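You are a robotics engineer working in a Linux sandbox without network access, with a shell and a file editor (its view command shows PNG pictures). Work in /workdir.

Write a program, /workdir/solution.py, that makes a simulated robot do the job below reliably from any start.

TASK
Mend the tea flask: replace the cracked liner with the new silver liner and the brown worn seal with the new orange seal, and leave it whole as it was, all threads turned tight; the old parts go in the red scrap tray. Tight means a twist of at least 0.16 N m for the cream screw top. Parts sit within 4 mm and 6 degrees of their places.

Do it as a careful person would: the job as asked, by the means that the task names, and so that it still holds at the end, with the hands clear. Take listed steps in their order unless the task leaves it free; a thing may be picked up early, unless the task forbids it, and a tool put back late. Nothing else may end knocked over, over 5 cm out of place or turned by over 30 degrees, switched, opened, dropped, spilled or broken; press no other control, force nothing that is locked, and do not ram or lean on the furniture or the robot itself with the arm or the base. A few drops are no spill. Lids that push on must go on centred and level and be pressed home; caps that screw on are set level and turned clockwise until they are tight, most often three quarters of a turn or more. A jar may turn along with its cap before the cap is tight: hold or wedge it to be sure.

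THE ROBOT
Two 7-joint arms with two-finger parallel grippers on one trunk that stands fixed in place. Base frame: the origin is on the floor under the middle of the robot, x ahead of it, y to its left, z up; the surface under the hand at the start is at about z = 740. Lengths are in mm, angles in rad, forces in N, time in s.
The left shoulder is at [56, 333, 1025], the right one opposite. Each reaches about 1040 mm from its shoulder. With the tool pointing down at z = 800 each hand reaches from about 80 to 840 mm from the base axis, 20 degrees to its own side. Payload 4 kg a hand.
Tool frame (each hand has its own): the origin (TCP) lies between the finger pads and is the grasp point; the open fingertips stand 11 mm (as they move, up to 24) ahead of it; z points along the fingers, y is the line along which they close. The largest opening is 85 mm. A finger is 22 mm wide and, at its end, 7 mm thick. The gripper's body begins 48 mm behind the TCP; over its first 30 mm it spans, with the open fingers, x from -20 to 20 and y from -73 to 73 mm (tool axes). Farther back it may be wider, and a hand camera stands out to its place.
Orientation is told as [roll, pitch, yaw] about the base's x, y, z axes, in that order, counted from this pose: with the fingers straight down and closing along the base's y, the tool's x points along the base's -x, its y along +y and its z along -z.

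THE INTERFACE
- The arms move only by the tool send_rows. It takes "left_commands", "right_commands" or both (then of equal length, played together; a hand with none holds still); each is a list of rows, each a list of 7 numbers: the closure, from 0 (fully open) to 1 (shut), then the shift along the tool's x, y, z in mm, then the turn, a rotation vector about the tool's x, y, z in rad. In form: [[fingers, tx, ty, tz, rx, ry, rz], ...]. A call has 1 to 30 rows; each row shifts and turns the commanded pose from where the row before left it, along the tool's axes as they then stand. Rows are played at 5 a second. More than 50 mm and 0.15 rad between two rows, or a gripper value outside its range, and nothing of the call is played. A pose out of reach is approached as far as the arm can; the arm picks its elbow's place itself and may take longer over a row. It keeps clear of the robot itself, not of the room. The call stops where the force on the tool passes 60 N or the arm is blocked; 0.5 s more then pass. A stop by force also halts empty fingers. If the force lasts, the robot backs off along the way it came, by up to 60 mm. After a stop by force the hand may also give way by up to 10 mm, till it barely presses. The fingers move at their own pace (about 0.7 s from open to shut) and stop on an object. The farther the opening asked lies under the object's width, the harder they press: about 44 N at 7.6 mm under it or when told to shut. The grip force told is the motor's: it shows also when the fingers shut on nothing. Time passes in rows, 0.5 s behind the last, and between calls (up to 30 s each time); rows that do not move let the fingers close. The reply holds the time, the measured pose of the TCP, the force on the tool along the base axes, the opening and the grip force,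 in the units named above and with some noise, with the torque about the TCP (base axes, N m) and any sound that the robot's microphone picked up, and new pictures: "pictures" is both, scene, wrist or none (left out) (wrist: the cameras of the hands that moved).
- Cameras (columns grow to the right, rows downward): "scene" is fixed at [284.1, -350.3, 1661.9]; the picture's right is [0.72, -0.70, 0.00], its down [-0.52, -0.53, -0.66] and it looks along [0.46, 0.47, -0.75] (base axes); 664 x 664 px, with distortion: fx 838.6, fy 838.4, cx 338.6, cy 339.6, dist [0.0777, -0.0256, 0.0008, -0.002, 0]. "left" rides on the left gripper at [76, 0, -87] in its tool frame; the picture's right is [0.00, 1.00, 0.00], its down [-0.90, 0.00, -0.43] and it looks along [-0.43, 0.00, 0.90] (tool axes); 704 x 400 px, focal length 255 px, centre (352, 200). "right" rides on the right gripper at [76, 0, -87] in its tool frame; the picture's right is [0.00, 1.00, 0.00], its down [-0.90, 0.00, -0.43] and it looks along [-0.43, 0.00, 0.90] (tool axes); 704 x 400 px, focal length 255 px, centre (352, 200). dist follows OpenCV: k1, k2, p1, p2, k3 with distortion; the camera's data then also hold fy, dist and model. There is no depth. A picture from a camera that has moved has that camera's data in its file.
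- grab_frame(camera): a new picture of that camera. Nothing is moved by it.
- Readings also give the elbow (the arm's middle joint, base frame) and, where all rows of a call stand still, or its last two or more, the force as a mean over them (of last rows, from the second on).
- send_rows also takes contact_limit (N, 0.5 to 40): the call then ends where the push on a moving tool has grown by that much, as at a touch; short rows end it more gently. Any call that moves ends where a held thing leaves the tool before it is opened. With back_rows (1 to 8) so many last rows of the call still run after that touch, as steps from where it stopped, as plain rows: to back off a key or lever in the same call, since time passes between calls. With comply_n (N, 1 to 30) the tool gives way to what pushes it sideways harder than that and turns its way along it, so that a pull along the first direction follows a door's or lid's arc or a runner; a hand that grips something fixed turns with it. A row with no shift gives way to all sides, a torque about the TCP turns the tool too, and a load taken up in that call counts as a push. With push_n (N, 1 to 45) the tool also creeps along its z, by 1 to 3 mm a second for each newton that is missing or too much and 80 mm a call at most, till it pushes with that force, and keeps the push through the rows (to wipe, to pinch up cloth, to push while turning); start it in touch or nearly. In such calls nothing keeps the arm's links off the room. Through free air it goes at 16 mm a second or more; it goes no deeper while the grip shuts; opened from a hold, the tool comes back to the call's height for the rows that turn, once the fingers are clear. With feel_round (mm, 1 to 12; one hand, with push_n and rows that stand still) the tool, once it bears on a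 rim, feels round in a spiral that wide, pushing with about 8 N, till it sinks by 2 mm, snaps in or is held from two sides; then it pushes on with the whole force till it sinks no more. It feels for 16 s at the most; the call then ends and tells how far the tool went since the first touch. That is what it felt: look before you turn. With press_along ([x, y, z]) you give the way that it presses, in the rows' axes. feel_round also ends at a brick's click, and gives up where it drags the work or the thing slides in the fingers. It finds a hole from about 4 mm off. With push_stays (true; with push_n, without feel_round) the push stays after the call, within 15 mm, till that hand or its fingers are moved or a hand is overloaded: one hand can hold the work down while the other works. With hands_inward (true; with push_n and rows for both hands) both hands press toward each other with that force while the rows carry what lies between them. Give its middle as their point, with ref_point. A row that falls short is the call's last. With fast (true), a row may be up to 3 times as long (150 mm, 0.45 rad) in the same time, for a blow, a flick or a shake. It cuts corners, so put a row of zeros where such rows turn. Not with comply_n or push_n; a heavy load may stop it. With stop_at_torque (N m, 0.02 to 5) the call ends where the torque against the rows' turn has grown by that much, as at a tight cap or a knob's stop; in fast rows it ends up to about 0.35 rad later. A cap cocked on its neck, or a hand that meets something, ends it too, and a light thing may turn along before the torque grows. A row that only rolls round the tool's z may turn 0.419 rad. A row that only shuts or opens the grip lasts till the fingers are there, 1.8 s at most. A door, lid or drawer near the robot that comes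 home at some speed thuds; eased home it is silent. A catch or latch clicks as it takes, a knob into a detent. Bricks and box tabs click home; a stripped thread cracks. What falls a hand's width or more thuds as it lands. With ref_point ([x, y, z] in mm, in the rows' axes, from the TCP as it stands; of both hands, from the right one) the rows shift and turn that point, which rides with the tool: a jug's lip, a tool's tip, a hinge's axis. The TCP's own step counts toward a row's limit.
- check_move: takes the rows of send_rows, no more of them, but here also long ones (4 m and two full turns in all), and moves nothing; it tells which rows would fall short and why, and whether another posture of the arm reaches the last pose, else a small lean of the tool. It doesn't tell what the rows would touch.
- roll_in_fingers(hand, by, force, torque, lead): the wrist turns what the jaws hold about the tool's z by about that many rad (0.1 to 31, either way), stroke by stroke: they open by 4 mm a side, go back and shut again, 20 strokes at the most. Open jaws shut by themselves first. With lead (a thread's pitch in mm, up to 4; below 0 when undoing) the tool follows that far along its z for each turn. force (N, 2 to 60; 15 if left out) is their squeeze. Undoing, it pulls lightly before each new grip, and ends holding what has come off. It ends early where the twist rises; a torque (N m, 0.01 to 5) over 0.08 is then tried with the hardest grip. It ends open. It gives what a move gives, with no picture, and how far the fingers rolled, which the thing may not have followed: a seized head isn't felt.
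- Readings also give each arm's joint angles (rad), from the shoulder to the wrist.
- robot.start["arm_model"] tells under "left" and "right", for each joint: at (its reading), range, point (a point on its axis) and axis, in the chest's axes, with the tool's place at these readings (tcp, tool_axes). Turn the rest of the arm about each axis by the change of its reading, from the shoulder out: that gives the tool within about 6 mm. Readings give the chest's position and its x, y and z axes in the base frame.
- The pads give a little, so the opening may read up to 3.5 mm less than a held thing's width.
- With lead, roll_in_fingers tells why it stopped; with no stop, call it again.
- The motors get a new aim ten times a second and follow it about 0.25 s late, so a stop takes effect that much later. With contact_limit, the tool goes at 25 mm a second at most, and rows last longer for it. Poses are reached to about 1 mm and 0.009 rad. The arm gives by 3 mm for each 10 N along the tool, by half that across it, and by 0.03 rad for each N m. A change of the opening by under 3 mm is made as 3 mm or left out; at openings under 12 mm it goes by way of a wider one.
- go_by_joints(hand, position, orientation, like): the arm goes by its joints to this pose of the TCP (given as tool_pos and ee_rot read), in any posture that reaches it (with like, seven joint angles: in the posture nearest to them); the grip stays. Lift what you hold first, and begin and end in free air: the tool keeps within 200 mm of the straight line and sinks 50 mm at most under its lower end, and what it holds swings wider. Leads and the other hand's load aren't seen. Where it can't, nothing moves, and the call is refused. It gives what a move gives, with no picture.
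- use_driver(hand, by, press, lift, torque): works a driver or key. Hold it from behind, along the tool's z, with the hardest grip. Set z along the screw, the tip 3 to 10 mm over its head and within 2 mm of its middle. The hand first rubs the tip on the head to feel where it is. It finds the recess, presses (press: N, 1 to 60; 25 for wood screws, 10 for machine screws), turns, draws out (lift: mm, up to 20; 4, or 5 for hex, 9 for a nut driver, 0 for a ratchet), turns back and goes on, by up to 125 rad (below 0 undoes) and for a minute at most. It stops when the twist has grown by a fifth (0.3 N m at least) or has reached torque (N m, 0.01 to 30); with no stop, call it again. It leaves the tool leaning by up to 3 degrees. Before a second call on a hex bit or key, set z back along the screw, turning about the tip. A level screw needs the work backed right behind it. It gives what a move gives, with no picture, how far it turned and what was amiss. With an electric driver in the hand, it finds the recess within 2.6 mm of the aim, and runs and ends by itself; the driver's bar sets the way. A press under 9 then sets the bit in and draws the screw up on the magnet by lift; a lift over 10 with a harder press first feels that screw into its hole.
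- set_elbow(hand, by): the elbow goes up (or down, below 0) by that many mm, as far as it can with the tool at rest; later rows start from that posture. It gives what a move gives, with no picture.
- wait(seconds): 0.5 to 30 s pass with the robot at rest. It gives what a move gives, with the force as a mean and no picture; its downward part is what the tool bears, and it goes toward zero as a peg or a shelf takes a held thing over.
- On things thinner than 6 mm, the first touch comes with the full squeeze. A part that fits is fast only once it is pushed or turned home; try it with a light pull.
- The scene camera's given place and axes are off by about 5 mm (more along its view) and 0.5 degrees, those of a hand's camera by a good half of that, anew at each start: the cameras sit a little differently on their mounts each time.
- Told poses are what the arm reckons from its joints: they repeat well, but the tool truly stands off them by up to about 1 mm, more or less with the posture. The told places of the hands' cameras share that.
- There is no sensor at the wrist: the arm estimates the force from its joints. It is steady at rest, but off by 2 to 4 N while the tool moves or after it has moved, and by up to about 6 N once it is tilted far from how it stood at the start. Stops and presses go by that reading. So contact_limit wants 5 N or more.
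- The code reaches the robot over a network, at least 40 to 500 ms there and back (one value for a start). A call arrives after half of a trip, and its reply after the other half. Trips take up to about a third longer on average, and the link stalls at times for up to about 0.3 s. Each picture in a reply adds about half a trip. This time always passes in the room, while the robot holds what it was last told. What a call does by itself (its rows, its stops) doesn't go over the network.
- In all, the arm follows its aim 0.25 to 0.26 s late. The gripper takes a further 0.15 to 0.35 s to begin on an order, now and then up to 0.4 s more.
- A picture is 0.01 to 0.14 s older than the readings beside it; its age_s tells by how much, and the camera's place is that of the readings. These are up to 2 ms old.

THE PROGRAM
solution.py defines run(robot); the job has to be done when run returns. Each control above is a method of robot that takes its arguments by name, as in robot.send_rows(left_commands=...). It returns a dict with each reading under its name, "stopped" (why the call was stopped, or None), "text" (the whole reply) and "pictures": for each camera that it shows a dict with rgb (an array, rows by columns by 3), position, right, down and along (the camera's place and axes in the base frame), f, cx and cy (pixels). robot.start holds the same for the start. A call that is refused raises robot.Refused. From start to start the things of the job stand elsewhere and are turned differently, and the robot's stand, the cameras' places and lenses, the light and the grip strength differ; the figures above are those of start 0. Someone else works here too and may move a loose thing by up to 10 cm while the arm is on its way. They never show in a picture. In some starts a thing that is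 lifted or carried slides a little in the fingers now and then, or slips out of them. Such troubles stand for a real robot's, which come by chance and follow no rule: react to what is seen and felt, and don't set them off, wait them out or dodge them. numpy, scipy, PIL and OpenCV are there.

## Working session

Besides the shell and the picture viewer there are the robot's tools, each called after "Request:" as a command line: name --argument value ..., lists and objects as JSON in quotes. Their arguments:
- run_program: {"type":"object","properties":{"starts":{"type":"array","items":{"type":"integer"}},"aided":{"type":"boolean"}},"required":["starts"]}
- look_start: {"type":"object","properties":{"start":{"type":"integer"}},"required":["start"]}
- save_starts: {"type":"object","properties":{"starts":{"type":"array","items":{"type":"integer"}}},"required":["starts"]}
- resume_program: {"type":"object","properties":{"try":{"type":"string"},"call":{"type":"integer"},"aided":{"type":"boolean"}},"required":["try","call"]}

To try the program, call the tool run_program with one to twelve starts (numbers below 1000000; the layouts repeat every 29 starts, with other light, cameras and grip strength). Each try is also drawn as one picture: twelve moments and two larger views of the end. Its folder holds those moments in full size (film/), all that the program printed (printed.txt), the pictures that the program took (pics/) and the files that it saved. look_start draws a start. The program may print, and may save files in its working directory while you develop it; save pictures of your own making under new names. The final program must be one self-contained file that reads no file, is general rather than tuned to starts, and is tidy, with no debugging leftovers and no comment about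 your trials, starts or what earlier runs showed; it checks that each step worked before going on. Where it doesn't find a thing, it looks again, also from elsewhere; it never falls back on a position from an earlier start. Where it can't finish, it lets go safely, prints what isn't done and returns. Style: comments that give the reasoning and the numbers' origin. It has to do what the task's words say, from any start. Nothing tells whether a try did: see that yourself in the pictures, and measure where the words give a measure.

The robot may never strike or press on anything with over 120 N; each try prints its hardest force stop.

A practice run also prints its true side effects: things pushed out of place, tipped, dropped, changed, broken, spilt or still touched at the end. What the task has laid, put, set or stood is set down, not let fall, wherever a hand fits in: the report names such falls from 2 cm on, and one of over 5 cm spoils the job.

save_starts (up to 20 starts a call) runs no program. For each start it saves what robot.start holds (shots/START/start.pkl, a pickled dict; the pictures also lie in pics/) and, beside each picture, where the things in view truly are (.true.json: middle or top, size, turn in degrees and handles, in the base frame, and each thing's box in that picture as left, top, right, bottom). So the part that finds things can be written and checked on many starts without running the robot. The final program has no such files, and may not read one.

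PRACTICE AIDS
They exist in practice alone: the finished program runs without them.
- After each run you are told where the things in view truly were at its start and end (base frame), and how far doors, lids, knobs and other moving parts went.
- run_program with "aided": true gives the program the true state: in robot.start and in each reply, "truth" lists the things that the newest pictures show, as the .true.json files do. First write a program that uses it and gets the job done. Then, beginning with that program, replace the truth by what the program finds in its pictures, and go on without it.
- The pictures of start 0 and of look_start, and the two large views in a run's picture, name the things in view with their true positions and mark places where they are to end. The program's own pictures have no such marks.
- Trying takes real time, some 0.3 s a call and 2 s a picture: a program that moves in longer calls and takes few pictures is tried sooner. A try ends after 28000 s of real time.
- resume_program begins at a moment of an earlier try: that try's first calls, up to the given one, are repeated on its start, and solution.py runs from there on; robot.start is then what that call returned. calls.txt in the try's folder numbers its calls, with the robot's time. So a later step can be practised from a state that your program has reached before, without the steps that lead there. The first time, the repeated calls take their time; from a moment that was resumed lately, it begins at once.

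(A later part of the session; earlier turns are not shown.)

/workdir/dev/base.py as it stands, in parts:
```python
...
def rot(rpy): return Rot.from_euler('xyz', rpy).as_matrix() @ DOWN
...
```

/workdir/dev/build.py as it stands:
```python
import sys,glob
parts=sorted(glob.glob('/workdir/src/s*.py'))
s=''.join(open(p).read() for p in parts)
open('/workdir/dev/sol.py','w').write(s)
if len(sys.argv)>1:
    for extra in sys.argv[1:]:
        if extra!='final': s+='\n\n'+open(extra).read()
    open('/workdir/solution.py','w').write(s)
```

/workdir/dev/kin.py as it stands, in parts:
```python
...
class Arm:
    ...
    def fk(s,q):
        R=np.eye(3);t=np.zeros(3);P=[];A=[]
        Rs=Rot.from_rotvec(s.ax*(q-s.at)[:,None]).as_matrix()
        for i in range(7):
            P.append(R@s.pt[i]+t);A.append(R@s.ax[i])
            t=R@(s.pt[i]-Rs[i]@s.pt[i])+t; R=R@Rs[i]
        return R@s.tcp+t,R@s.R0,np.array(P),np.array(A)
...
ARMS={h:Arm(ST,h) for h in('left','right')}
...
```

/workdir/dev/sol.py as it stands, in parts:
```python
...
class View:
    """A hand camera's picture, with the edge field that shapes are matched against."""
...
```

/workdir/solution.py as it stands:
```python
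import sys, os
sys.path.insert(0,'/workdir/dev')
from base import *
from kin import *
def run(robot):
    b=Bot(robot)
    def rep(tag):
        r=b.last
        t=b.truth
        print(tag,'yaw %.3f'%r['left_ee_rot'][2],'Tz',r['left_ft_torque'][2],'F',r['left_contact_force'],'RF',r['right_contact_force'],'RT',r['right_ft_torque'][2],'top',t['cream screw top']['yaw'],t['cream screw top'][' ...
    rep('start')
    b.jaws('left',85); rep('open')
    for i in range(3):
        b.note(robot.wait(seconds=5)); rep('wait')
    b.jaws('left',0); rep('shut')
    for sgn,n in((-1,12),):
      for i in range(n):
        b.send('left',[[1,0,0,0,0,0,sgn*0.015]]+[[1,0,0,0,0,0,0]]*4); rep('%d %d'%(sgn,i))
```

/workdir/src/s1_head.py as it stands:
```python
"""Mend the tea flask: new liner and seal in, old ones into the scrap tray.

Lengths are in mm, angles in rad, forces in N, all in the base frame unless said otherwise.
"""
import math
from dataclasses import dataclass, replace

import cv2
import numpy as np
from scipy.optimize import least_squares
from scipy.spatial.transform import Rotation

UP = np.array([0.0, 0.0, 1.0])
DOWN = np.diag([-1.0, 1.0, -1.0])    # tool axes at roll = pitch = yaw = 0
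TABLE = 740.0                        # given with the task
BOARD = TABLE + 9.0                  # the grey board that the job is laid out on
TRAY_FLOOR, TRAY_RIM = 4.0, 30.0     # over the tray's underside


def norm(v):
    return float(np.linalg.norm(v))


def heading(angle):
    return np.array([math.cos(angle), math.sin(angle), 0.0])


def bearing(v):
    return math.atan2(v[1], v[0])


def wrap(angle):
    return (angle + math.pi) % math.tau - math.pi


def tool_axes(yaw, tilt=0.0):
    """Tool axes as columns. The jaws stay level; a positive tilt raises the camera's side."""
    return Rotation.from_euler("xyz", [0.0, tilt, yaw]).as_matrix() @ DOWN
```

View /tmp/m2.png

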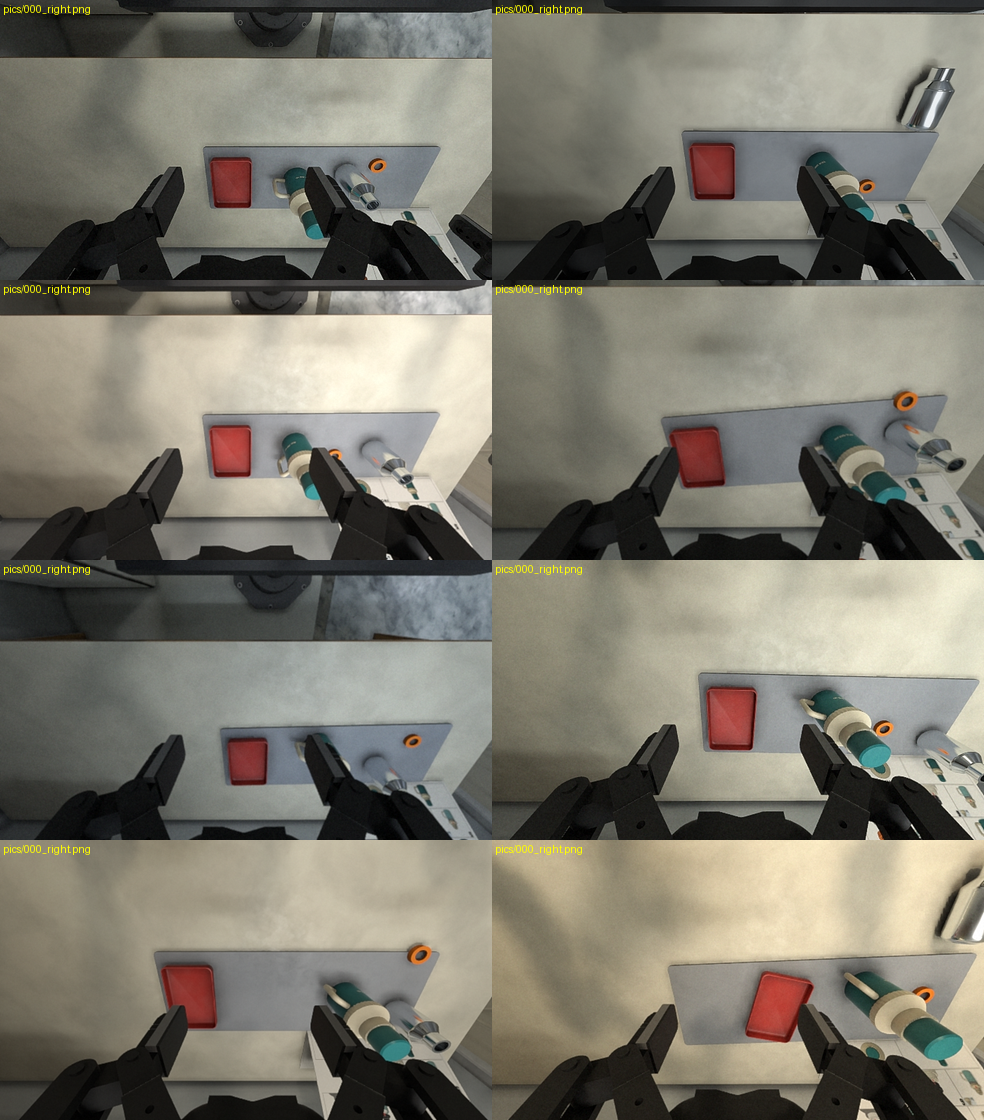

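View /tmp/m.png

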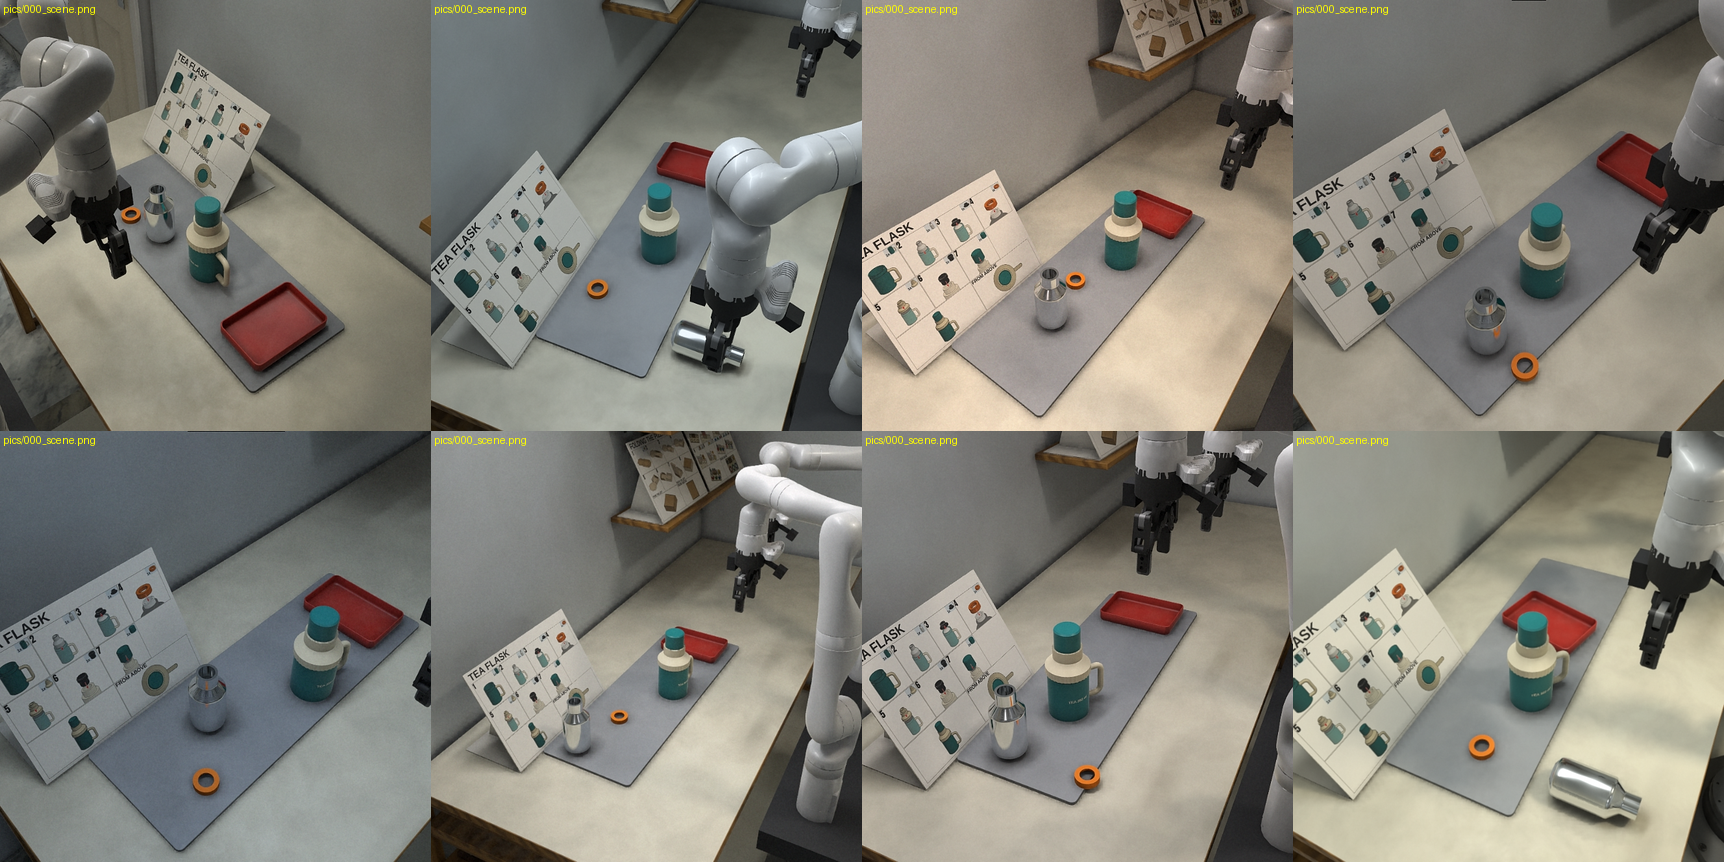

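```bash
cd /workdir; python3 - <<'EOF'
s=open('src/s1_head.py').read()
a=s.index('def tool_axes')
s=s[:a]+'''class Trouble(Exception):
    """A step did not work out."""


class Slipped(Trouble):
    """The held thing has left the fingers."""


@dataclass(frozen=True)
class Pose:
    """A tool pose with level jaws. face is the bearing of the camera's side of the hand, and
    tilt leans the fingers from straight down toward that side."""
    p: np.ndarray
    face: float
    tilt: float = 0.0

    @property
    def axes(self):
        return tool_axes(self.face, self.tilt)

    def moved(self, shift):
        return replace(self, p=self.p + shift)

    def at_height(self, z):
        return self.moved((z - self.p[2]) * UP)


def tool_axes(face, tilt):
    """The tool's x, y and z as columns; face and tilt may be arrays."""
    cf, sf, ct, st = np.broadcast_arrays(np.cos(face), np.sin(face), np.cos(tilt), np.sin(tilt))
    rows = [[cf * ct, sf, cf * st], [sf * ct, -cf, sf * st], [st, 0 * st, -ct]]
    return np.moveaxis(np.array(rows), (0, 1), (-2, -1))
'''
open('src/s1_head.py','w').write(s)
EOF
cat > src/s4_hand.py <<'EOF'


# ---------------------------------------------------------------- arms

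# From robot.start["arm_model"]: the shoulders, the links, and the limits of the wrist's joints.
SHOULDER = {"left": np.array([60.0, 330.0, 1025.0]), "right": np.array([60.0, -330.0, 1025.0])}
UPPER_ARM, FOREARM, WRIST_TO_TCP = 421.0, 314.0, 309.5
FOLDED, STRETCHED = 260.0, 722.0     # shoulder to wrist, some 15 mm inside the elbow's range
WRIST_BEND, WRIST_ROLL = 2.04, 3.05


def joints(side, p, axes):
    """The elbow-up posture for a tool pose, and the distance from shoulder to wrist."""
    wrist = p - WRIST_TO_TCP * axes[..., 2] - SHOULDER[side]
    span = np.linalg.norm(wrist, axis=-1)
    d = np.clip(span, FOLDED, STRETCHED)
    swing = np.arctan2(wrist[..., 1], wrist[..., 0])
    elbow = np.arccos((d * d - UPPER_ARM ** 2 - FOREARM ** 2) / (2 * UPPER_ARM * FOREARM))
    lift = np.arccos(wrist[..., 2] / span) - np.arcsin(FOREARM * np.sin(elbow) / d)
    forearm = tool_axes(swing, math.pi - lift - elbow) * (-1, -1, 1)
    m = np.swapaxes(forearm, -1, -2) @ (axes * (-1, -1, 1))
    s = 1 if side == "left" else -1
    posture = [-s * swing, lift, 0 * swing, elbow, s * np.arctan2(m[..., 1, 2], m[..., 0, 2]),
               np.arccos(np.clip(m[..., 2, 2], -1, 1)), s * np.arctan2(m[..., 2, 1], -m[..., 2, 0])]
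    return np.stack(posture, axis=-1), span


def strain(side, p, axes):
    """0 for a pose that the arm takes with ease, 1 at the border of what it can do."""
    q, span = joints(side, p, axes)
    return np.max([(span - STRETCHED) / 60 + 1, (FOLDED - span) / 60 + 1, (q[..., 5] - WRIST_BEND) / 0.4 + 1.1,
                   (np.abs(q[..., 6]) - WRIST_ROLL) / 1.2 + 0.9, (np.abs(q[..., 4]) - WRIST_ROLL) / 1.2 + 1.2,
                   0 * span], axis=0)


class Hand:
    """One arm with its gripper and camera."""

    def __init__(self, robot, side):
        self.robot, self.side = robot, side
        self.reading = robot.start
        self.closure = 1 - min(self.opening / 85, 1)
        self.face = bearing(self.axes[:, 0])
        self.mount = np.zeros(6)

    @property
    def p(self):
        return np.array(self.reading[self.side + "_tool_pos"], float)

    @property
    def axes(self):
        return Rotation.from_euler("xyz", self.reading[self.side + "_ee_rot"]).as_matrix() @ DOWN

    @property
    def opening(self):
        return self.reading[self.side + "_gripper_width"]

    @property
    def pose(self):
        """The measured pose, its face counted on from the last one asked for."""
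        axes = self.axes
        face = self.face + wrap(bearing(axes[:, 1]) + math.pi / 2 - self.face)
        return Pose(self.p, face, math.atan2(axes[2, 0], -axes[2, 2]))

    def send(self, rows, **options):
        """Play rows, 30 to a call. Returns why the robot stopped them, if it did."""
        for i in range(0, len(rows), 30):
            batch = [[self.closure, *map(float, row)] for row in rows[i:i + 30]]
            self.reading = self.robot.send_rows(**{self.side + "_commands": batch}, **options)
            stopped = self.reading["stopped"]
            if stopped and "left the tool" in stopped:
                raise Slipped(stopped)
            if stopped:
                return stopped
        return None

    def rows(self, path, step):
        """Rows from the measured pose through the poses of path, and one at rest to settle."""
        p, axes, rows = self.p, self.axes, []
        for pose in path:
            turn = Rotation.from_matrix(axes.T @ pose.axes).as_rotvec()
            count = max(1, math.ceil(norm(pose.p - p) / step), math.ceil(norm(turn) / 0.14))
            for _ in range(count):
                rows.append([*(axes.T @ (pose.p - p) / count), *(turn / count)])
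                axes = axes @ Rotation.from_rotvec(turn / count).as_matrix()
            p = pose.p
        self.face = path[-1].face
        return rows + [[0.0] * 6]

    def go(self, *path, step=35.0):
        stopped = self.send(self.rows(path, step))
        if stopped:
            raise Trouble("the %s hand was stopped: %s" % (self.side, stopped))
        if norm(self.p - path[-1].p) > 10:
            raise Trouble("the %s hand fell short of its aim" % self.side)

    def trim(self, pose):
        """Take out the millimetre that a move leaves."""
        for _ in range(3):
            if norm(self.p - pose.p) < 0.45 and np.abs(self.axes - pose.axes).max() < 0.006:
                break
            self.go(pose)

    def feel(self, pose, step=5.0, limit=6.0):
        """Move toward pose till something is touched; True if so. The force reading wanders by
        up to 4 N, so a touch counts only when a second push gets no farther."""
        while self.send(self.rows([pose], step), contact_limit=limit):
            touch = self.p
            if not self.send(self.rows([pose], min(step, 2.5)), contact_limit=limit):
                break
            if norm(self.p - touch) < 1.5:
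                return True
        return False

    def jaws(self, opening):
        self.closure = 1 - min(opening / 85, 1)
        self.send([[0.0] * 6])

    def unwind(self, pose):
        """Go to pose by the joints, into the elbow-up posture. Both ends must be in free air."""
        like = joints(self.side, pose.p, pose.axes)[0]
        orientation = Rotation.from_matrix(pose.axes @ DOWN).as_euler("xyz")
        self.reading = self.robot.go_by_joints(hand=self.side, position=pose.p.tolist(),
                                               orientation=orientation.tolist(), like=like.tolist())
        self.face = pose.face

    def look(self):
        picture = self.robot.grab_frame(camera=self.side)["pictures"][self.side]
        return View(picture, self.p, self.axes, self.opening, self.mount)
EOF
python3 dev/build.py; python3 - <<'EOF'
import sys; sys.path.insert(0,'/workdir/dev')
import kin
from sol import *
np.set_printoptions(precision=2,suppress=True,linewidth=170)
for side,P in (('left',Pose(np.array([420,80,920.]),-0.3,0)),('left',Pose(np.array([700,-100,920.]),-0.9,0.5)),('left',Pose(np.array([450,330,840.]),-1.57,1.57)),('right',Pose(np.array([420,-7,805.]),1.57,1.22)),('right',Pose(np.array([400,-300,1080.]),1.57,1.22))):
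    q,s=joints(side,P.p,P.axes); p,R,_,_=kin.ARMS[side].fk(q)
    print(q,s,p-P.p,np.abs(R-P.axes).max(),np.abs(P.axes-kin.rot([0,P.tilt,P.face+math.pi])).max(),strain(side,P.p,P.axes))
EOF
```

```text
[ 0.61  0.44 -0.    1.73  0.    0.97 -0.31] 483.6530264559501 [-0.66 -1.2  -0.62] 6.426207400506145e-05 1.1102230246251565e-16 0.0
[ 0.52  0.91 -0.    0.97 -0.25  0.82  0.51] 652.8824924473952 [-0.61 -1.29 -0.32] 0.00012123085390186816 3.3306690738754696e-16 0.0
[-0.67  1.29  0.    1.55 -0.92  1.75  2.9 ] 530.8783452698328 [ 0.78 -0.81 -0.38] 0.00012805366824498153 1.6599135260753073e-16 0.7782329673831478
[ 0.09  1.08  0.    2.1  -1.67  1.22 -3.11] 378.67436852791485 [ 0.03  1.15 -0.63] 0.00018865784607961306 2.220446049250313e-16 0.9506852765873134
[-0.65  0.48 -0.    1.82 -0.86  1.76  2.5 ] 457.6223460833147 [ 1.    0.92 -0.43] 0.0001808485617705217 2.220446049250313e-16 0.4417702396338174
```

```bash
cd /workdir; python3 - <<'EOF'
s=open('src/s4_hand.py').read()
a=s.index('def joints'); b=s.index('class Hand')
s=s[:a]+'''def joints(side, p, axes):
    """The elbow-up posture for a tool pose, and its strain: 0 where the arm takes the pose with
    ease, 1 at the border of what it can do. Of the wrist's two ways it takes the easier."""
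    wrist = p - WRIST_TO_TCP * axes[..., 2] - SHOULDER[side]
    span = np.linalg.norm(wrist, axis=-1)
    d = np.clip(span, FOLDED, STRETCHED)
    swing = np.arctan2(wrist[..., 1], wrist[..., 0])
    elbow = np.arccos((d * d - UPPER_ARM ** 2 - FOREARM ** 2) / (2 * UPPER_ARM * FOREARM))
    lift = np.arccos(wrist[..., 2] / span) - np.arcsin(FOREARM * np.sin(elbow) / d)
    forearm = tool_axes(swing, math.pi - lift - elbow) * (-1, -1, 1)
    m = np.swapaxes(forearm, -1, -2) @ (axes * (-1, -1, 1))
    sense = 1 if side == "left" else -1
    first, last = np.arctan2(m[..., 1, 2], m[..., 0, 2]), np.arctan2(m[..., 2, 1], -m[..., 2, 0])
    bend = np.arccos(np.clip(m[..., 2, 2], -1, 1))
    flip = np.maximum(np.abs(first) + 0.3, np.abs(last)) > math.pi - np.minimum(np.abs(first) - 0.3, np.abs(last))
    first, last = wrap(first + math.pi * flip), wrap(last + math.pi * flip)
    posture = np.stack([-sense * swing, lift, 0 * swing, elbow, sense * first,
                        np.where(flip, -bend, bend), sense * last], axis=-1)
    # The rolls strain less than their limit says: the arm eases them by swinging its elbow.
    strain = np.max([(span - STRETCHED) / 60 + 1, (FOLDED - span) / 60 + 1, (bend - WRIST_BEND) / 0.4 + 1.1,
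                     (np.maximum(np.abs(first), np.abs(last)) - WRIST_ROLL) / 1.2 + 0.9, 0 * span], axis=0)
    return posture, strain


'''+s[b:]
s=s.replace('''    def unwind(self, pose):
        """Go to pose by the joints, into the elbow-up posture. Both ends must be in free air."""
        like = joints(self.side, pose.p, pose.axes)[0]
''','''    def unwind(self, pose, ready_for=None):
        """Go to pose by the joints, into the elbow-up posture that suits it or the pose
        ready_for. Both ends must be in free air."""
        model = ready_for or pose
        like = joints(self.side, model.p, model.axes)[0]
''')
open('src/s4_hand.py','w').write(s)
EOF
cat > dev/rec.py <<'EOF'
# ---- development only: record every call and reply
import pickle as _pk, traceback as _tb
def _pack(rep):
    r=dict(rep)
    if r.get('pictures'):
        r['pictures']={k:dict(v,rgb=cv2.imencode('.png',v['rgb'])[1]) for k,v in r['pictures'].items()}
    return r
class _Rec:
    def __init__(s,robot):
        s._r=robot; s.start=robot.start; s.Refused=robot.Refused; s.log=[('start',{},_pack(robot.start))]; s.truth={}; s.time=0; s._note(robot.start)
    def _note(s,rep):
        s.time=rep.get('time',s.time)
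        for t in rep.get('truth') or []: s.truth[t['name']]=t
    def __getattr__(s,name):
        f=getattr(s._r,name)
        def call(**kw):
            try: rep=f(**kw)
            except s.Refused as e:
                s.log.append((name,kw,e)); print('   REFUSED',name,e); raise
            s.log.append((name,kw,_pack(rep))); s._note(rep)
            for ln in rep['text'].split('\n'):
                if 'heard' in ln or 'out of reach' in ln or 'left the tool' in ln or 'passe' in ln or 'blocked' in ln: print('   [%d %.0fs] %s'%(len(s.log)-1,s.time,ln[:150]))
            return rep
        return call
_run=run
def run(robot):
    global REC
    REC=_Rec(robot)
    try: _run(REC)
    except Exception: _tb.print_exc(file=__import__('sys').stdout)
    finally: _pk.dump(REC.log,open('log.pkl','wb'))
EOF
cat > dev/t_survey.py <<'EOF'
def run(robot):
    L,R=Hand(robot,'left'),Hand(robot,'right')
    R.go(Pose(np.array([380,-360,1130.]),R.face))
    R.unwind(Pose(np.array([420,-330,1080.]),math.pi/2,1.2),Pose(np.array([420,0,805.]),math.pi/2,1.2))
    print(R.reading['time'],R.reading['right_joint angles'])
    L.unwind(Pose(np.array([540,560,1110.]),0,0.45)); print(L.reading['time'],L.reading['left_joint angles'],L.pose)
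    L.look()
    for p in ((560,280,1110.),(520,-20,1110.)):
        L.go(Pose(np.array(p),0,0.45),step=48); L.look(); print(L.reading['time'],L.pose)
    c=np.array(robot.truth['teal flask cup']['centre']); d=c-SHOULDER['left']; az=bearing(d)
    p=SHOULDER['left']+heading(az)*min(norm(d[:2]),590); p[2]=1045
    for f in (-1.6,1.6):
        P=Pose(p,az+f); L.go(P,step=48); print(L.p-p); L.trim(P); print(L.reading['time'],L.p-p,L.reading['left_joint angles']); L.look()
    c[2]=1035
    P=Pose(c,az,0.3); L.go(P); print(L.p-c); L.trim(P); print(L.reading['time'],L.p-c,L.reading['left_joint angles']); L.look()
EOF
python3 dev/build.py dev/t_survey.py dev/rec.py
```

```text
(no output)
```

Request:
run_program --starts '[1,2]' --aided true

```text
start 1: the program ran to its end; ended at 46 s after 19 calls; force stops 0; side effects: none; picture: runs/025_start1/film.png
truly, at the start (base frame, mm): teal tea flask middle [670.0, 5.0, 811.0], turned -95.0 degrees; new silver liner middle [642.0, 198.0, 829.0], turned 149.0 degrees; new orange seal middle [613.0, 302.0, 756.0], turned 157.0 degrees; teal flask cup middle [672.0, 29.0, 947.0], turned -95.0 degrees; cream screw top middle [672.0, 29.0, 903.0], turned -95.0 degrees; scrap top [687.0, -203.0, 753.0], turned -90.0 degrees
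truly, at the end (base frame, mm): teal tea flask middle [670.0, 5.0, 811.0], turned -95.0 degrees; new silver liner middle [642.0, 198.0, 829.0], turned 149.0 degrees; new orange seal middle [613.0, 302.0, 756.0], turned 157.0 degrees; teal flask cup middle [672.0, 29.0, 947.0], turned -95.0 degrees; cream screw top middle [672.0, 29.0, 903.0], turned -95.0 degrees; scrap top [687.0, -203.0, 753.0], turned -90.0 degrees; grey painted board middle [685.0, 102.0, 744.0], turned -90.0 degrees; red scrap tray middle [687.0, -203.0, 764.0], turned -90.0 degrees
17.6 [-0.595, 0.534, 0.124, 1.707, 2.272, -1.85, -0.644]
23.8 [-0.564, 0.248, 0.033, 1.463, -0.29, 1.068, 0.693] Pose(p=array([ 540. ,  560.1, 1110.3]), face=-0.0024178112244559458, tilt=0.450004895832605)
26.9 Pose(p=array([ 560.4,  280.8, 1110.9]), face=0.0007263251090687817, tilt=0.4480007808352181)
30.3 Pose(p=array([ 521.2,  -21.4, 1111. ]), face=0.0011576879381243188, tilt=0.45000019583179046)
[-0.43086368 -0.50998371 -0.2       ]
37.7 [-0.43086368 -0.30998371 -0.1       ] [0.201, 0.803, -0.74, 0.805, 0.51, 1.669, 1.354]
   [14 42s] left hand out of reach, approached as far as the arm can: row 15 (row 15: joint 6, 7 at its end (1 is at the shoulder); short by 1.0 mm and 0.105 rad)
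[-1.03086368 -0.20998371 -1.        ]
   [15 43s] left hand out of reach, approached as far as the arm can: row 1 (row 1: joint 6, 7 at its end (1 is at the shoulder); short by 1.0 mm and 0.122 rad)
   [16 44s] left hand out of reach, approached as far as the arm can: row 1 (row 1: joint 6, 7 at its end (1 is at the shoulder); short by 1.0 mm and 0.122 rad)
   [17 45s] left hand out of reach, approached as far as the arm can: row 1 (row 1: joint 6, 7 at its end (1 is at the shoulder); short by 1.0 mm and 0.122 rad)
45.1 [-2.53086368 -0.40998371 -1.9       ] [0.093, 1.15, -1.852, 0.833, 1.424, 2.039, 3.061]
   [19 46s] left hand out of reach, approached as far as the arm can: row 1 (row 1: joint 6, 7 at its end (1 is at the shoulder); short by 5.0 mm and 0.122 rad)
Traceback (most recent call last):
  File "solution.py", line 434, in run
    try: _run(REC)
         ~~~~^^^^^
  File "solution.py", line 403, in run
    P=Pose(c,az,0.3); L.go(P); print(L.p-c); L.trim(P); print(L.reading['time'],L.p-c,L.reading['left_joint angles']); L.look()
                      ~~~~^^^
  File "solution.py", line 350, in go
    raise Trouble("the %s hand fell short of its aim" % self.side)
<run_path>.Trouble: the left hand fell short of its aim

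start 2: the program ran to its end; ended at 44 s after 19 calls; force stops 0; side effects: none; picture: runs/025_start2/film.png
truly, at the start (base frame, mm): teal tea flask middle [685.0, 347.0, 811.0], turned -100.0 degrees; new silver liner middle [555.0, 404.0, 829.0], turned 47.0 degrees; new orange seal middle [505.0, 618.0, 756.0], turned -29.0 degrees; teal flask cup middle [689.0, 371.0, 947.0], turned -100.0 degrees; cream screw top middle [689.0, 371.0, 903.0], turned -100.0 degrees; scrap top [634.0, -14.0, 753.0], turned -90.0 degrees; red scrap tray middle [634.0, -14.0, 764.0], turned -90.0 degrees
truly, at the end (base frame, mm): teal tea flask middle [685.0, 347.0, 811.0], turned -100.0 degrees; new silver liner middle [555.0, 404.0, 829.0], turned 47.0 degrees; new orange seal middle [505.0, 618.0, 756.0], turned -29.0 degrees; teal flask cup middle [689.0, 371.0, 947.0], turned -100.0 degrees; cream screw top middle [689.0, 371.0, 903.0], turned -100.0 degrees; scrap top [634.0, -14.0, 753.0], turned -90.0 degrees; grey painted board middle [631.0, 291.0, 744.0], turned -90.0 degrees; flask leaflet middle [865.0, 573.0, 873.0], turned -89.0 degrees
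17.8 [-0.614, 0.531, 0.096, 1.709, 2.276, -1.838, -0.646]
24.7 [-0.579, 0.253, 0.017, 1.457, -0.288, 1.073, 0.693] Pose(p=array([ 540.2,  560.8, 1109.8]), face=-0.0044571790061365135, tilt=0.4470007795841804)
26.9 Pose(p=array([ 560.8,  278.6, 1109.6]), face=0.0037764961027519917, tilt=0.452004911333675)
29.4 Pose(p=array([ 519.9,  -19.6, 1111.3]), face=0.0027191215328992158, tilt=0.45200078580808617)
[ 0.8494164   0.32357086 -1.        ]
35.8 [ 0.3494164  -0.47642914 -0.8       ] [-0.271, 0.782, -0.585, 0.792, 0.403, 1.658, 1.4]
   [14 40s] left hand out of reach, approached as far as the arm can: row 16 (row 16: joint 6, 7 at its end (1 is at the shoulder); short by 1.0 mm and 0.122 rad)
[-0.4505836  -0.57642914 -0.6       ]
   [15 41s] left hand out of reach, approached as far as the arm can: row 1 (row 1: joint 6, 7 at its end (1 is at the shoulder); short by 1.0 mm and 0.122 rad)
   [16 42s] left hand out of reach, approached as far as the arm can: row 1 (row 1: joint 6, 7 at its end (1 is at the shoulder); short by 1.0 mm and 0.122 rad)
   [17 43s] left hand out of reach, approached as far as the arm can: row 1 (row 1: joint 6, 7 at its end (1 is at the shoulder); short by 1.0 mm and 0.122 rad)
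42.8 [-2.2505836  -1.67642914 -1.5       ] [-0.422, 1.15, -1.85, 0.826, 1.433, 2.046, 3.07]
   [19 44s] left hand out of reach, approached as far as the arm can: row 1 (row 1: joint 6, 7 at its end (1 is at the shoulder); short by 3.0 mm and 0.14 rad)
Traceback (most recent call last):
  File "solution.py", line 434, in run
    try: _run(REC)
         ~~~~^^^^^
  File "solution.py", line 403, in run
    P=Pose(c,az,0.3); L.go(P); print(L.p-c); L.trim(P); print(L.reading['time'],L.p-c,L.reading['left_joint angles']); L.look()
                      ~~~~^^^
  File "solution.py", line 350, in go
    raise Trouble("the %s hand fell short of its aim" % self.side)
<run_path>.Trouble: the left hand fell short of its aim
```

```bash
cd /workdir; ls runs/025_start1 runs/025_start1/pics | head -30
```

```text
runs/025_start1:
calls.txt
film
film.png
log.pkl
pics
printed.txt
solution.py

runs/025_start1/pics:
000_left.json
000_left.png
000_right.json
000_right.png
000_scene.json
000_scene.png
006_left.json
006_left.png
008_left.json
008_left.png
011_left.json
011_left.png
017_left.json
017_left.png
023_left.json
023_left.png
```

```bash
cd /workdir; ls; ls src dev runs | head -100; cat src/s1_head.py; cat src/s2_vision.py
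```

```text
dev
pics
runs
shots
solution.py
src
start0
dev:
__pycache__
base.py
build.py
cal0.py
cal1.py
kin.py
layouts.py
mont.py
mount0.npy
ov.py
p.sh
rec.py
side.py
sol.py
t_survey.py

runs:
003_start0
004_start0
005_start0
006_start0
007_start0
008_start0
009_start0
010_start0
011_start0
012_start0
013_start0
014_start0
015_start0
016_start0
017_start0
018_start0
019_start0
020_start0
021_start0
022_start0
023_start0
024_start0
025_start1
025_start2

src:
s1_head.py
s2_vision.py
s4_hand.py
"""Mend the tea flask: new liner and seal in, old ones into the scrap tray.

Lengths are in mm, angles in rad, forces in N, all in the base frame unless said otherwise.
"""
import math
from dataclasses import dataclass, replace

import cv2
import numpy as np
from scipy.optimize import least_squares
from scipy.spatial.transform import Rotation

UP = np.array([0.0, 0.0, 1.0])
DOWN = np.diag([-1.0, 1.0, -1.0])    # tool axes at roll = pitch = yaw = 0
TABLE = 740.0                        # given with the task
BOARD = TABLE + 9.0                  # the grey board that the job is laid out on
TRAY_FLOOR, TRAY_RIM = 4.0, 30.0     # over the tray's underside


def norm(v):
    return float(np.linalg.norm(v))


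def heading(angle):
    return np.array([math.cos(angle), math.sin(angle), 0.0])


def bearing(v):
    return math.atan2(v[1], v[0])


def wrap(angle):
    return (angle + math.pi) % math.tau - math.pi


class Trouble(Exception):
    """A step did not work out."""


class Slipped(Trouble):
    """The held thing has left the fingers."""


@dataclass(frozen=True)
class Pose:
    """A tool pose with level jaws. face is the bearing of the camera's side of the hand, and
    tilt leans the fingers from straight down toward that side."""
    p: np.ndarray
    face: float
    tilt: float = 0.0

    @property
    def axes(self):
        return tool_axes(self.face, self.tilt)

    def moved(self, shift):
        return replace(self, p=self.p + shift)

    def at_height(self, z):
        return self.moved((z - self.p[2]) * UP)


def tool_axes(face, tilt):
    """The tool's x, y and z as columns; face and tilt may be arrays."""
    cf, sf, ct, st = np.broadcast_arrays(np.cos(face), np.sin(face), np.cos(tilt), np.sin(tilt))
    rows = [[cf * ct, sf, cf * st], [sf * ct, -cf, sf * st], [st, 0 * st, -ct]]
    return np.moveaxis(np.array(rows), (0, 1), (-2, -1))


# ---------------------------------------------------------------- shapes

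class Shape:
    """A turned thing: outlines as (radius, height) corners from the foot up, and bore rims."""

    def __init__(self, outlines, bores=()):
        self.outlines = [np.array(o, float) for o in outlines]
        self.bores = [tuple(b) for b in bores]
        self.height = max(o[-1, 1] for o in self.outlines)
        self.radius = max(o[:, 0].max() for o in self.outlines)

    def plus(self, other, at):
        """This shape with another one on the same axis, its foot at the given height."""
        return Shape(self.outlines + [o + (0, at) for o in other.outlines],
                     self.bores + [(r, h + at) for r, h in other.bores])

    def radius_at(self, h):
        return np.max([np.interp(h, o[:, 1], o[:, 0], left=0, right=0) for o in self.outlines], axis=0)

    def edges(self, foot, axis, eye, spacing=4.0, above=-1.0):
        """Points and tangents of the creases and silhouettes that are seen from eye."""
        level = (eye - foot) @ axis
        out = eye - foot - level * axis + 1e-6
        away = norm(out)
        frame = np.array([out / away, np.cross(axis, out / away), axis])
        points, tangents = [], []
        for r, h in [tuple(c) for o in self.outlines for c in o] + self.bores:
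            a = np.linspace(0, math.tau, max(12, int(math.tau * r / spacing)), endpoint=False)
            points.append(np.c_[r * np.cos(a), r * np.sin(a), np.full_like(a, h)])
            tangents.append(np.c_[-np.sin(a), np.cos(a), np.zeros_like(a)])
        for outline in self.outlines:
            for (r0, h0), (r1, h1) in zip(outline, outline[1:]):
                if h1 - h0 < 2 * spacing:
                    continue
                # The sight lines touch a cone where they touch its section at the eye's level.
                touch = (r0 + (r1 - r0) * (level - h0) / (h1 - h0)) / away
                if abs(touch) >= 1:
                    continue
                t = np.linspace(0, 1, int((h1 - h0) / spacing) + 2)[1:-1, None]
                for side in (-1, 1):
                    c, s = touch, side * math.sqrt(1 - touch * touch)
                    p0, p1 = np.array([r0 * c, r0 * s, h0]), np.array([r1 * c, r1 * s, h1])
                    points.append(p0 + t * (p1 - p0))
                    tangents.append(np.tile((p1 - p0) / norm(p1 - p0), (len(t), 1)))
        points, tangents = np.vstack(points), np.vstack(tangents)
        rays = np.array([away, 0.0, level]) - points
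        rays /= np.linalg.norm(rays, axis=1, keepdims=True)
        march = points[:, None] + rays[:, None] * np.geomspace(1.5, 200, 18)[:, None]
        hidden = np.hypot(march[..., 0], march[..., 1]) < self.radius_at(march[..., 2]) - 0.4
        seen = ~hidden.any(axis=1) & (points[:, 2] > above)
        return foot + points[seen] @ frame, tangents[seen] @ frame


# The parts as measured in calibrated pictures, and the heights of their feet in the flask.
BODY = Shape([[(47, 0), (47, 107)], [(45.4, 107), (45.4, 125)]], [(41, 125)])
LINER = Shape([[(37.8, 13), (37.8, 109.5), (21, 130.5), (21, 160)]], [(15.6, 160)])
COLLAR = Shape([[(44.8, 1.5), (27.5, 14.7), (27.5, 28)]], [(22, 28)])
SEAL = Shape([[(25.4, 0), (25.4, 14)]], [(15.1, 14)])
TOP = Shape([[(50.5, 0), (50.5, 18), (33, 38.5), (33, 63.4)], [(24, 63.4), (24, 85)], [(18.3, 85.5), (18.3, 97)]])
CUP = Shape([[(29, 0), (29, 43.2), (26.2, 46)]])
LINER_SEAT, COLLAR_SEAT, SEAL_SEAT, TOP_SEAT, CUP_SEAT = 6.0, 125.0, 156.0, 112.0, 175.0


# ---------------------------------------------------------------- pictures

class View:
    """A hand camera's picture, with the edge field that shapes are matched against."""

    def __init__(self, picture, tcp, axes, opening, mount):
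        self.rgb = picture["rgb"]
        self.f, self.centre = picture["f"], np.array([picture["cx"], picture["cy"]]) - 0.5
        self.told_eye = np.array(picture["position"], float)
        self.told_axes = np.array([picture["right"], picture["down"], picture["along"]], float)
        self.remount(mount)
        self.open = self.beside_gripper(tcp, axes, opening)
        # The square root evens out the contrast of dark and bright parts.
        image = cv2.GaussianBlur(np.sqrt(self.rgb.astype(np.float32)), (0, 0), 0.7)
        gx = cv2.Scharr(image, cv2.CV_32F, 1, 0, scale=1 / 32)
        gy = cv2.Scharr(image, cv2.CV_32F, 0, 1, scale=1 / 32)
        self.tensor = np.dstack([(gx * gx).sum(2), (gx * gy).sum(2), (gy * gy).sum(2)])
        xx, xy, yy = np.moveaxis(self.tensor, 2, 0)
        # Most of a picture is plain, so the median gradient is the grain.
        self.grain = 4 * float(np.median((xx + yy)[self.open])) + 1e-3
        # Edge direction as a doubled angle, of length 1 on any clear edge and 0 on plain ground.
        field = np.dstack([xx - yy, 2 * xy]) / (xx + yy + 3 * self.grain)[..., None]
        self.field = cv2.GaussianBlur(field, (0, 0), 0.8)

    def remount(self, mount):
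        """Correct the told camera pose by a shift and a turn in the camera's own axes."""
        self.eye = self.told_eye + mount[:3] @ self.told_axes
        self.axes = Rotation.from_rotvec(mount[3:]).as_matrix() @ self.told_axes

    def project(self, points):
        q = (points - self.eye) @ self.axes.T
        return self.centre + self.f * q[..., :2] / np.maximum(q[..., 2:], 1.0)

    def ground(self, pixels, z):
        rays = np.c_[(np.atleast_2d(pixels) - self.centre) / self.f, np.ones(len(np.atleast_2d(pixels)))] @ self.axes
        return self.eye + rays * ((z - self.eye[2]) / np.minimum(rays[:, 2], -1e-3))[:, None]

    def beside_gripper(self, tcp, axes, opening):
        """Mask of the pixels that the hand's own fingers and palm leave free."""
        half, tip = opening / 2, finger_length(opening)
        blocks = [[(x, y, z) for x in (-22, 22) for y in (-45, 45) for z in (-47, -70)]]
        for s in (-1, 1):
            blocks.append([(x, s * y, z) for x in (-12, 12)
                           for y, z in ((half - 1, tip + 1), (half + 9, tip + 1), (half - 1, tip - 40), (half + 19, tip - 40))])
            blocks.append([(x, s * y, z) for x in (-20, 20)
                           for y, z in ((half, tip - 40), (half + 19, tip - 38), (half + 36, -52), (min(half, 10), -60))])
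        mask = np.ones(self.rgb.shape[:2], np.uint8)
        for block in blocks:
            corners = self.project(tcp + np.array(block) @ axes.T)
            cv2.fillConvexPoly(mask, cv2.convexHull(corners.round().astype(np.int32)), 0)
        return cv2.erode(mask, np.ones((5, 5), np.uint8), borderValue=0) > 0

    def lookup(self, pixels):
        """Nearest pixel indices, and which of them show the room."""
        column = np.clip(pixels[..., 0].round(), 0, self.open.shape[1] - 1).astype(int)
        row = np.clip(pixels[..., 1].round(), 0, self.open.shape[0] - 1).astype(int)
        return row, column, self.open[row, column]

    def normals(self, points, tangents):
        along = self.project(points + 0.5 * tangents) - self.project(points - 0.5 * tangents)
        along /= np.linalg.norm(along, axis=-1, keepdims=True) + 1e-9
        return np.stack([-along[..., 1], along[..., 0]], axis=-1)

    def agreement(self, points, tangents, shifts=np.zeros((1, 3))):
        """For each shift: how well the picture's edges run along the model's (1 at best), and
        the share of the model that is in view."""
        n = self.normals(points, tangents)
        doubled = np.c_[n[:, 0] ** 2 - n[:, 1] ** 2, 2 * n[:, 0] * n[:, 1]]
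        row, column, seen = self.lookup(self.project(points + shifts[:, None]))
        match = ((self.field[row, column] * doubled).sum(2) * seen).sum(1)
        return match / np.maximum(seen.sum(1), 1), seen.mean(1)

    def snap(self, points, tangents, reach):
        """Search along each model edge's normal for the real edge, to a fraction of a pixel."""
        pixels, n = self.project(points), self.normals(points, tangents)
        steps = np.arange(-math.ceil(reach) - 1, math.ceil(reach) + 1.01, 0.5)
        line = (pixels[:, None] + n[:, None] * steps[:, None]).astype(np.float32)
        xx, xy, yy = np.moveaxis(cv2.remap(self.tensor, line[..., 0], line[..., 1], cv2.INTER_CUBIC), 2, 0)
        across = xx * n[:, :1] ** 2 + 2 * xy * n[:, :1] * n[:, 1:] + yy * n[:, 1:] ** 2
        before, here, after = across[:, :-2], across[:, 1:-1], across[:, 2:]
        peak = (here >= before) & (here > after) & (here > 0.75 * (xx + yy)[:, 1:-1])
        worth = peak * here / (np.abs(here) + 3 * self.grain) * np.exp(-0.5 * (steps[1:-1] / reach) ** 2)
        best = np.arange(len(points)), worth.argmax(1)
        bend = np.minimum(before[best] - 2 * here[best] + after[best], -1e-9)
        offset = steps[1:-1][best[1]] + np.clip(0.25 * (before[best] - after[best]) / bend, -0.5, 0.5)
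        weight = worth[best] * (worth[best] > 0.15) * self.lookup(pixels)[2]
        return pixels + n * offset[:, None], n, weight


def finger_length(opening):
    """How far the fingertips stand ahead of the TCP: they swing forward as the jaws shut."""
    return float(np.interp(opening, [14, 41, 51, 58, 66, 85], [24, 22.6, 21, 19.5, 17.5, 11]))


def fit(views, shape, pose_of, start, spread, above=-1.0, reaches=(4, 3, 2, 1.5, 1.2)):
    """Fit pose_of(parameters) = (foot, axis) to the edges in the views.

    spread says how far each parameter may be expected from its start value."""
    start, spread = np.array(start, float), np.array(spread, float)
    x = start.copy()
    for reach in reaches:
        foot, axis = pose_of(x)
        matches = []
        for view in views:
            points, tangents = shape.edges(foot, axis, view.eye, 2.0, above)
            matches.append((view, points - foot, *view.snap(points, tangents, reach)))

        def misfit(y):
            foot_y, axis_y = pose_of(y)
            turn = np.cross(axis, axis_y)
            errors = [((view.project(foot_y + p + np.cross(turn, p)) - found) * n).sum(1)
                      for view, p, found, n, _ in matches]
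            return np.concatenate(errors)

        weight = np.concatenate([m[4] for m in matches])
        for _ in range(3):
            e = misfit(x)
            jacobian = np.array([(misfit(x + d) - e) / 0.01 for d in np.diag(0.01 * spread)]).T
            w = weight / (1 + (e / (0.4 * reach)) ** 2)
            step = np.linalg.solve(jacobian.T @ (jacobian * w[:, None]) + np.eye(len(x)),
                                   -jacobian.T @ (w * e) - (x - start) / spread)
            x = x + step * spread
    return x
```

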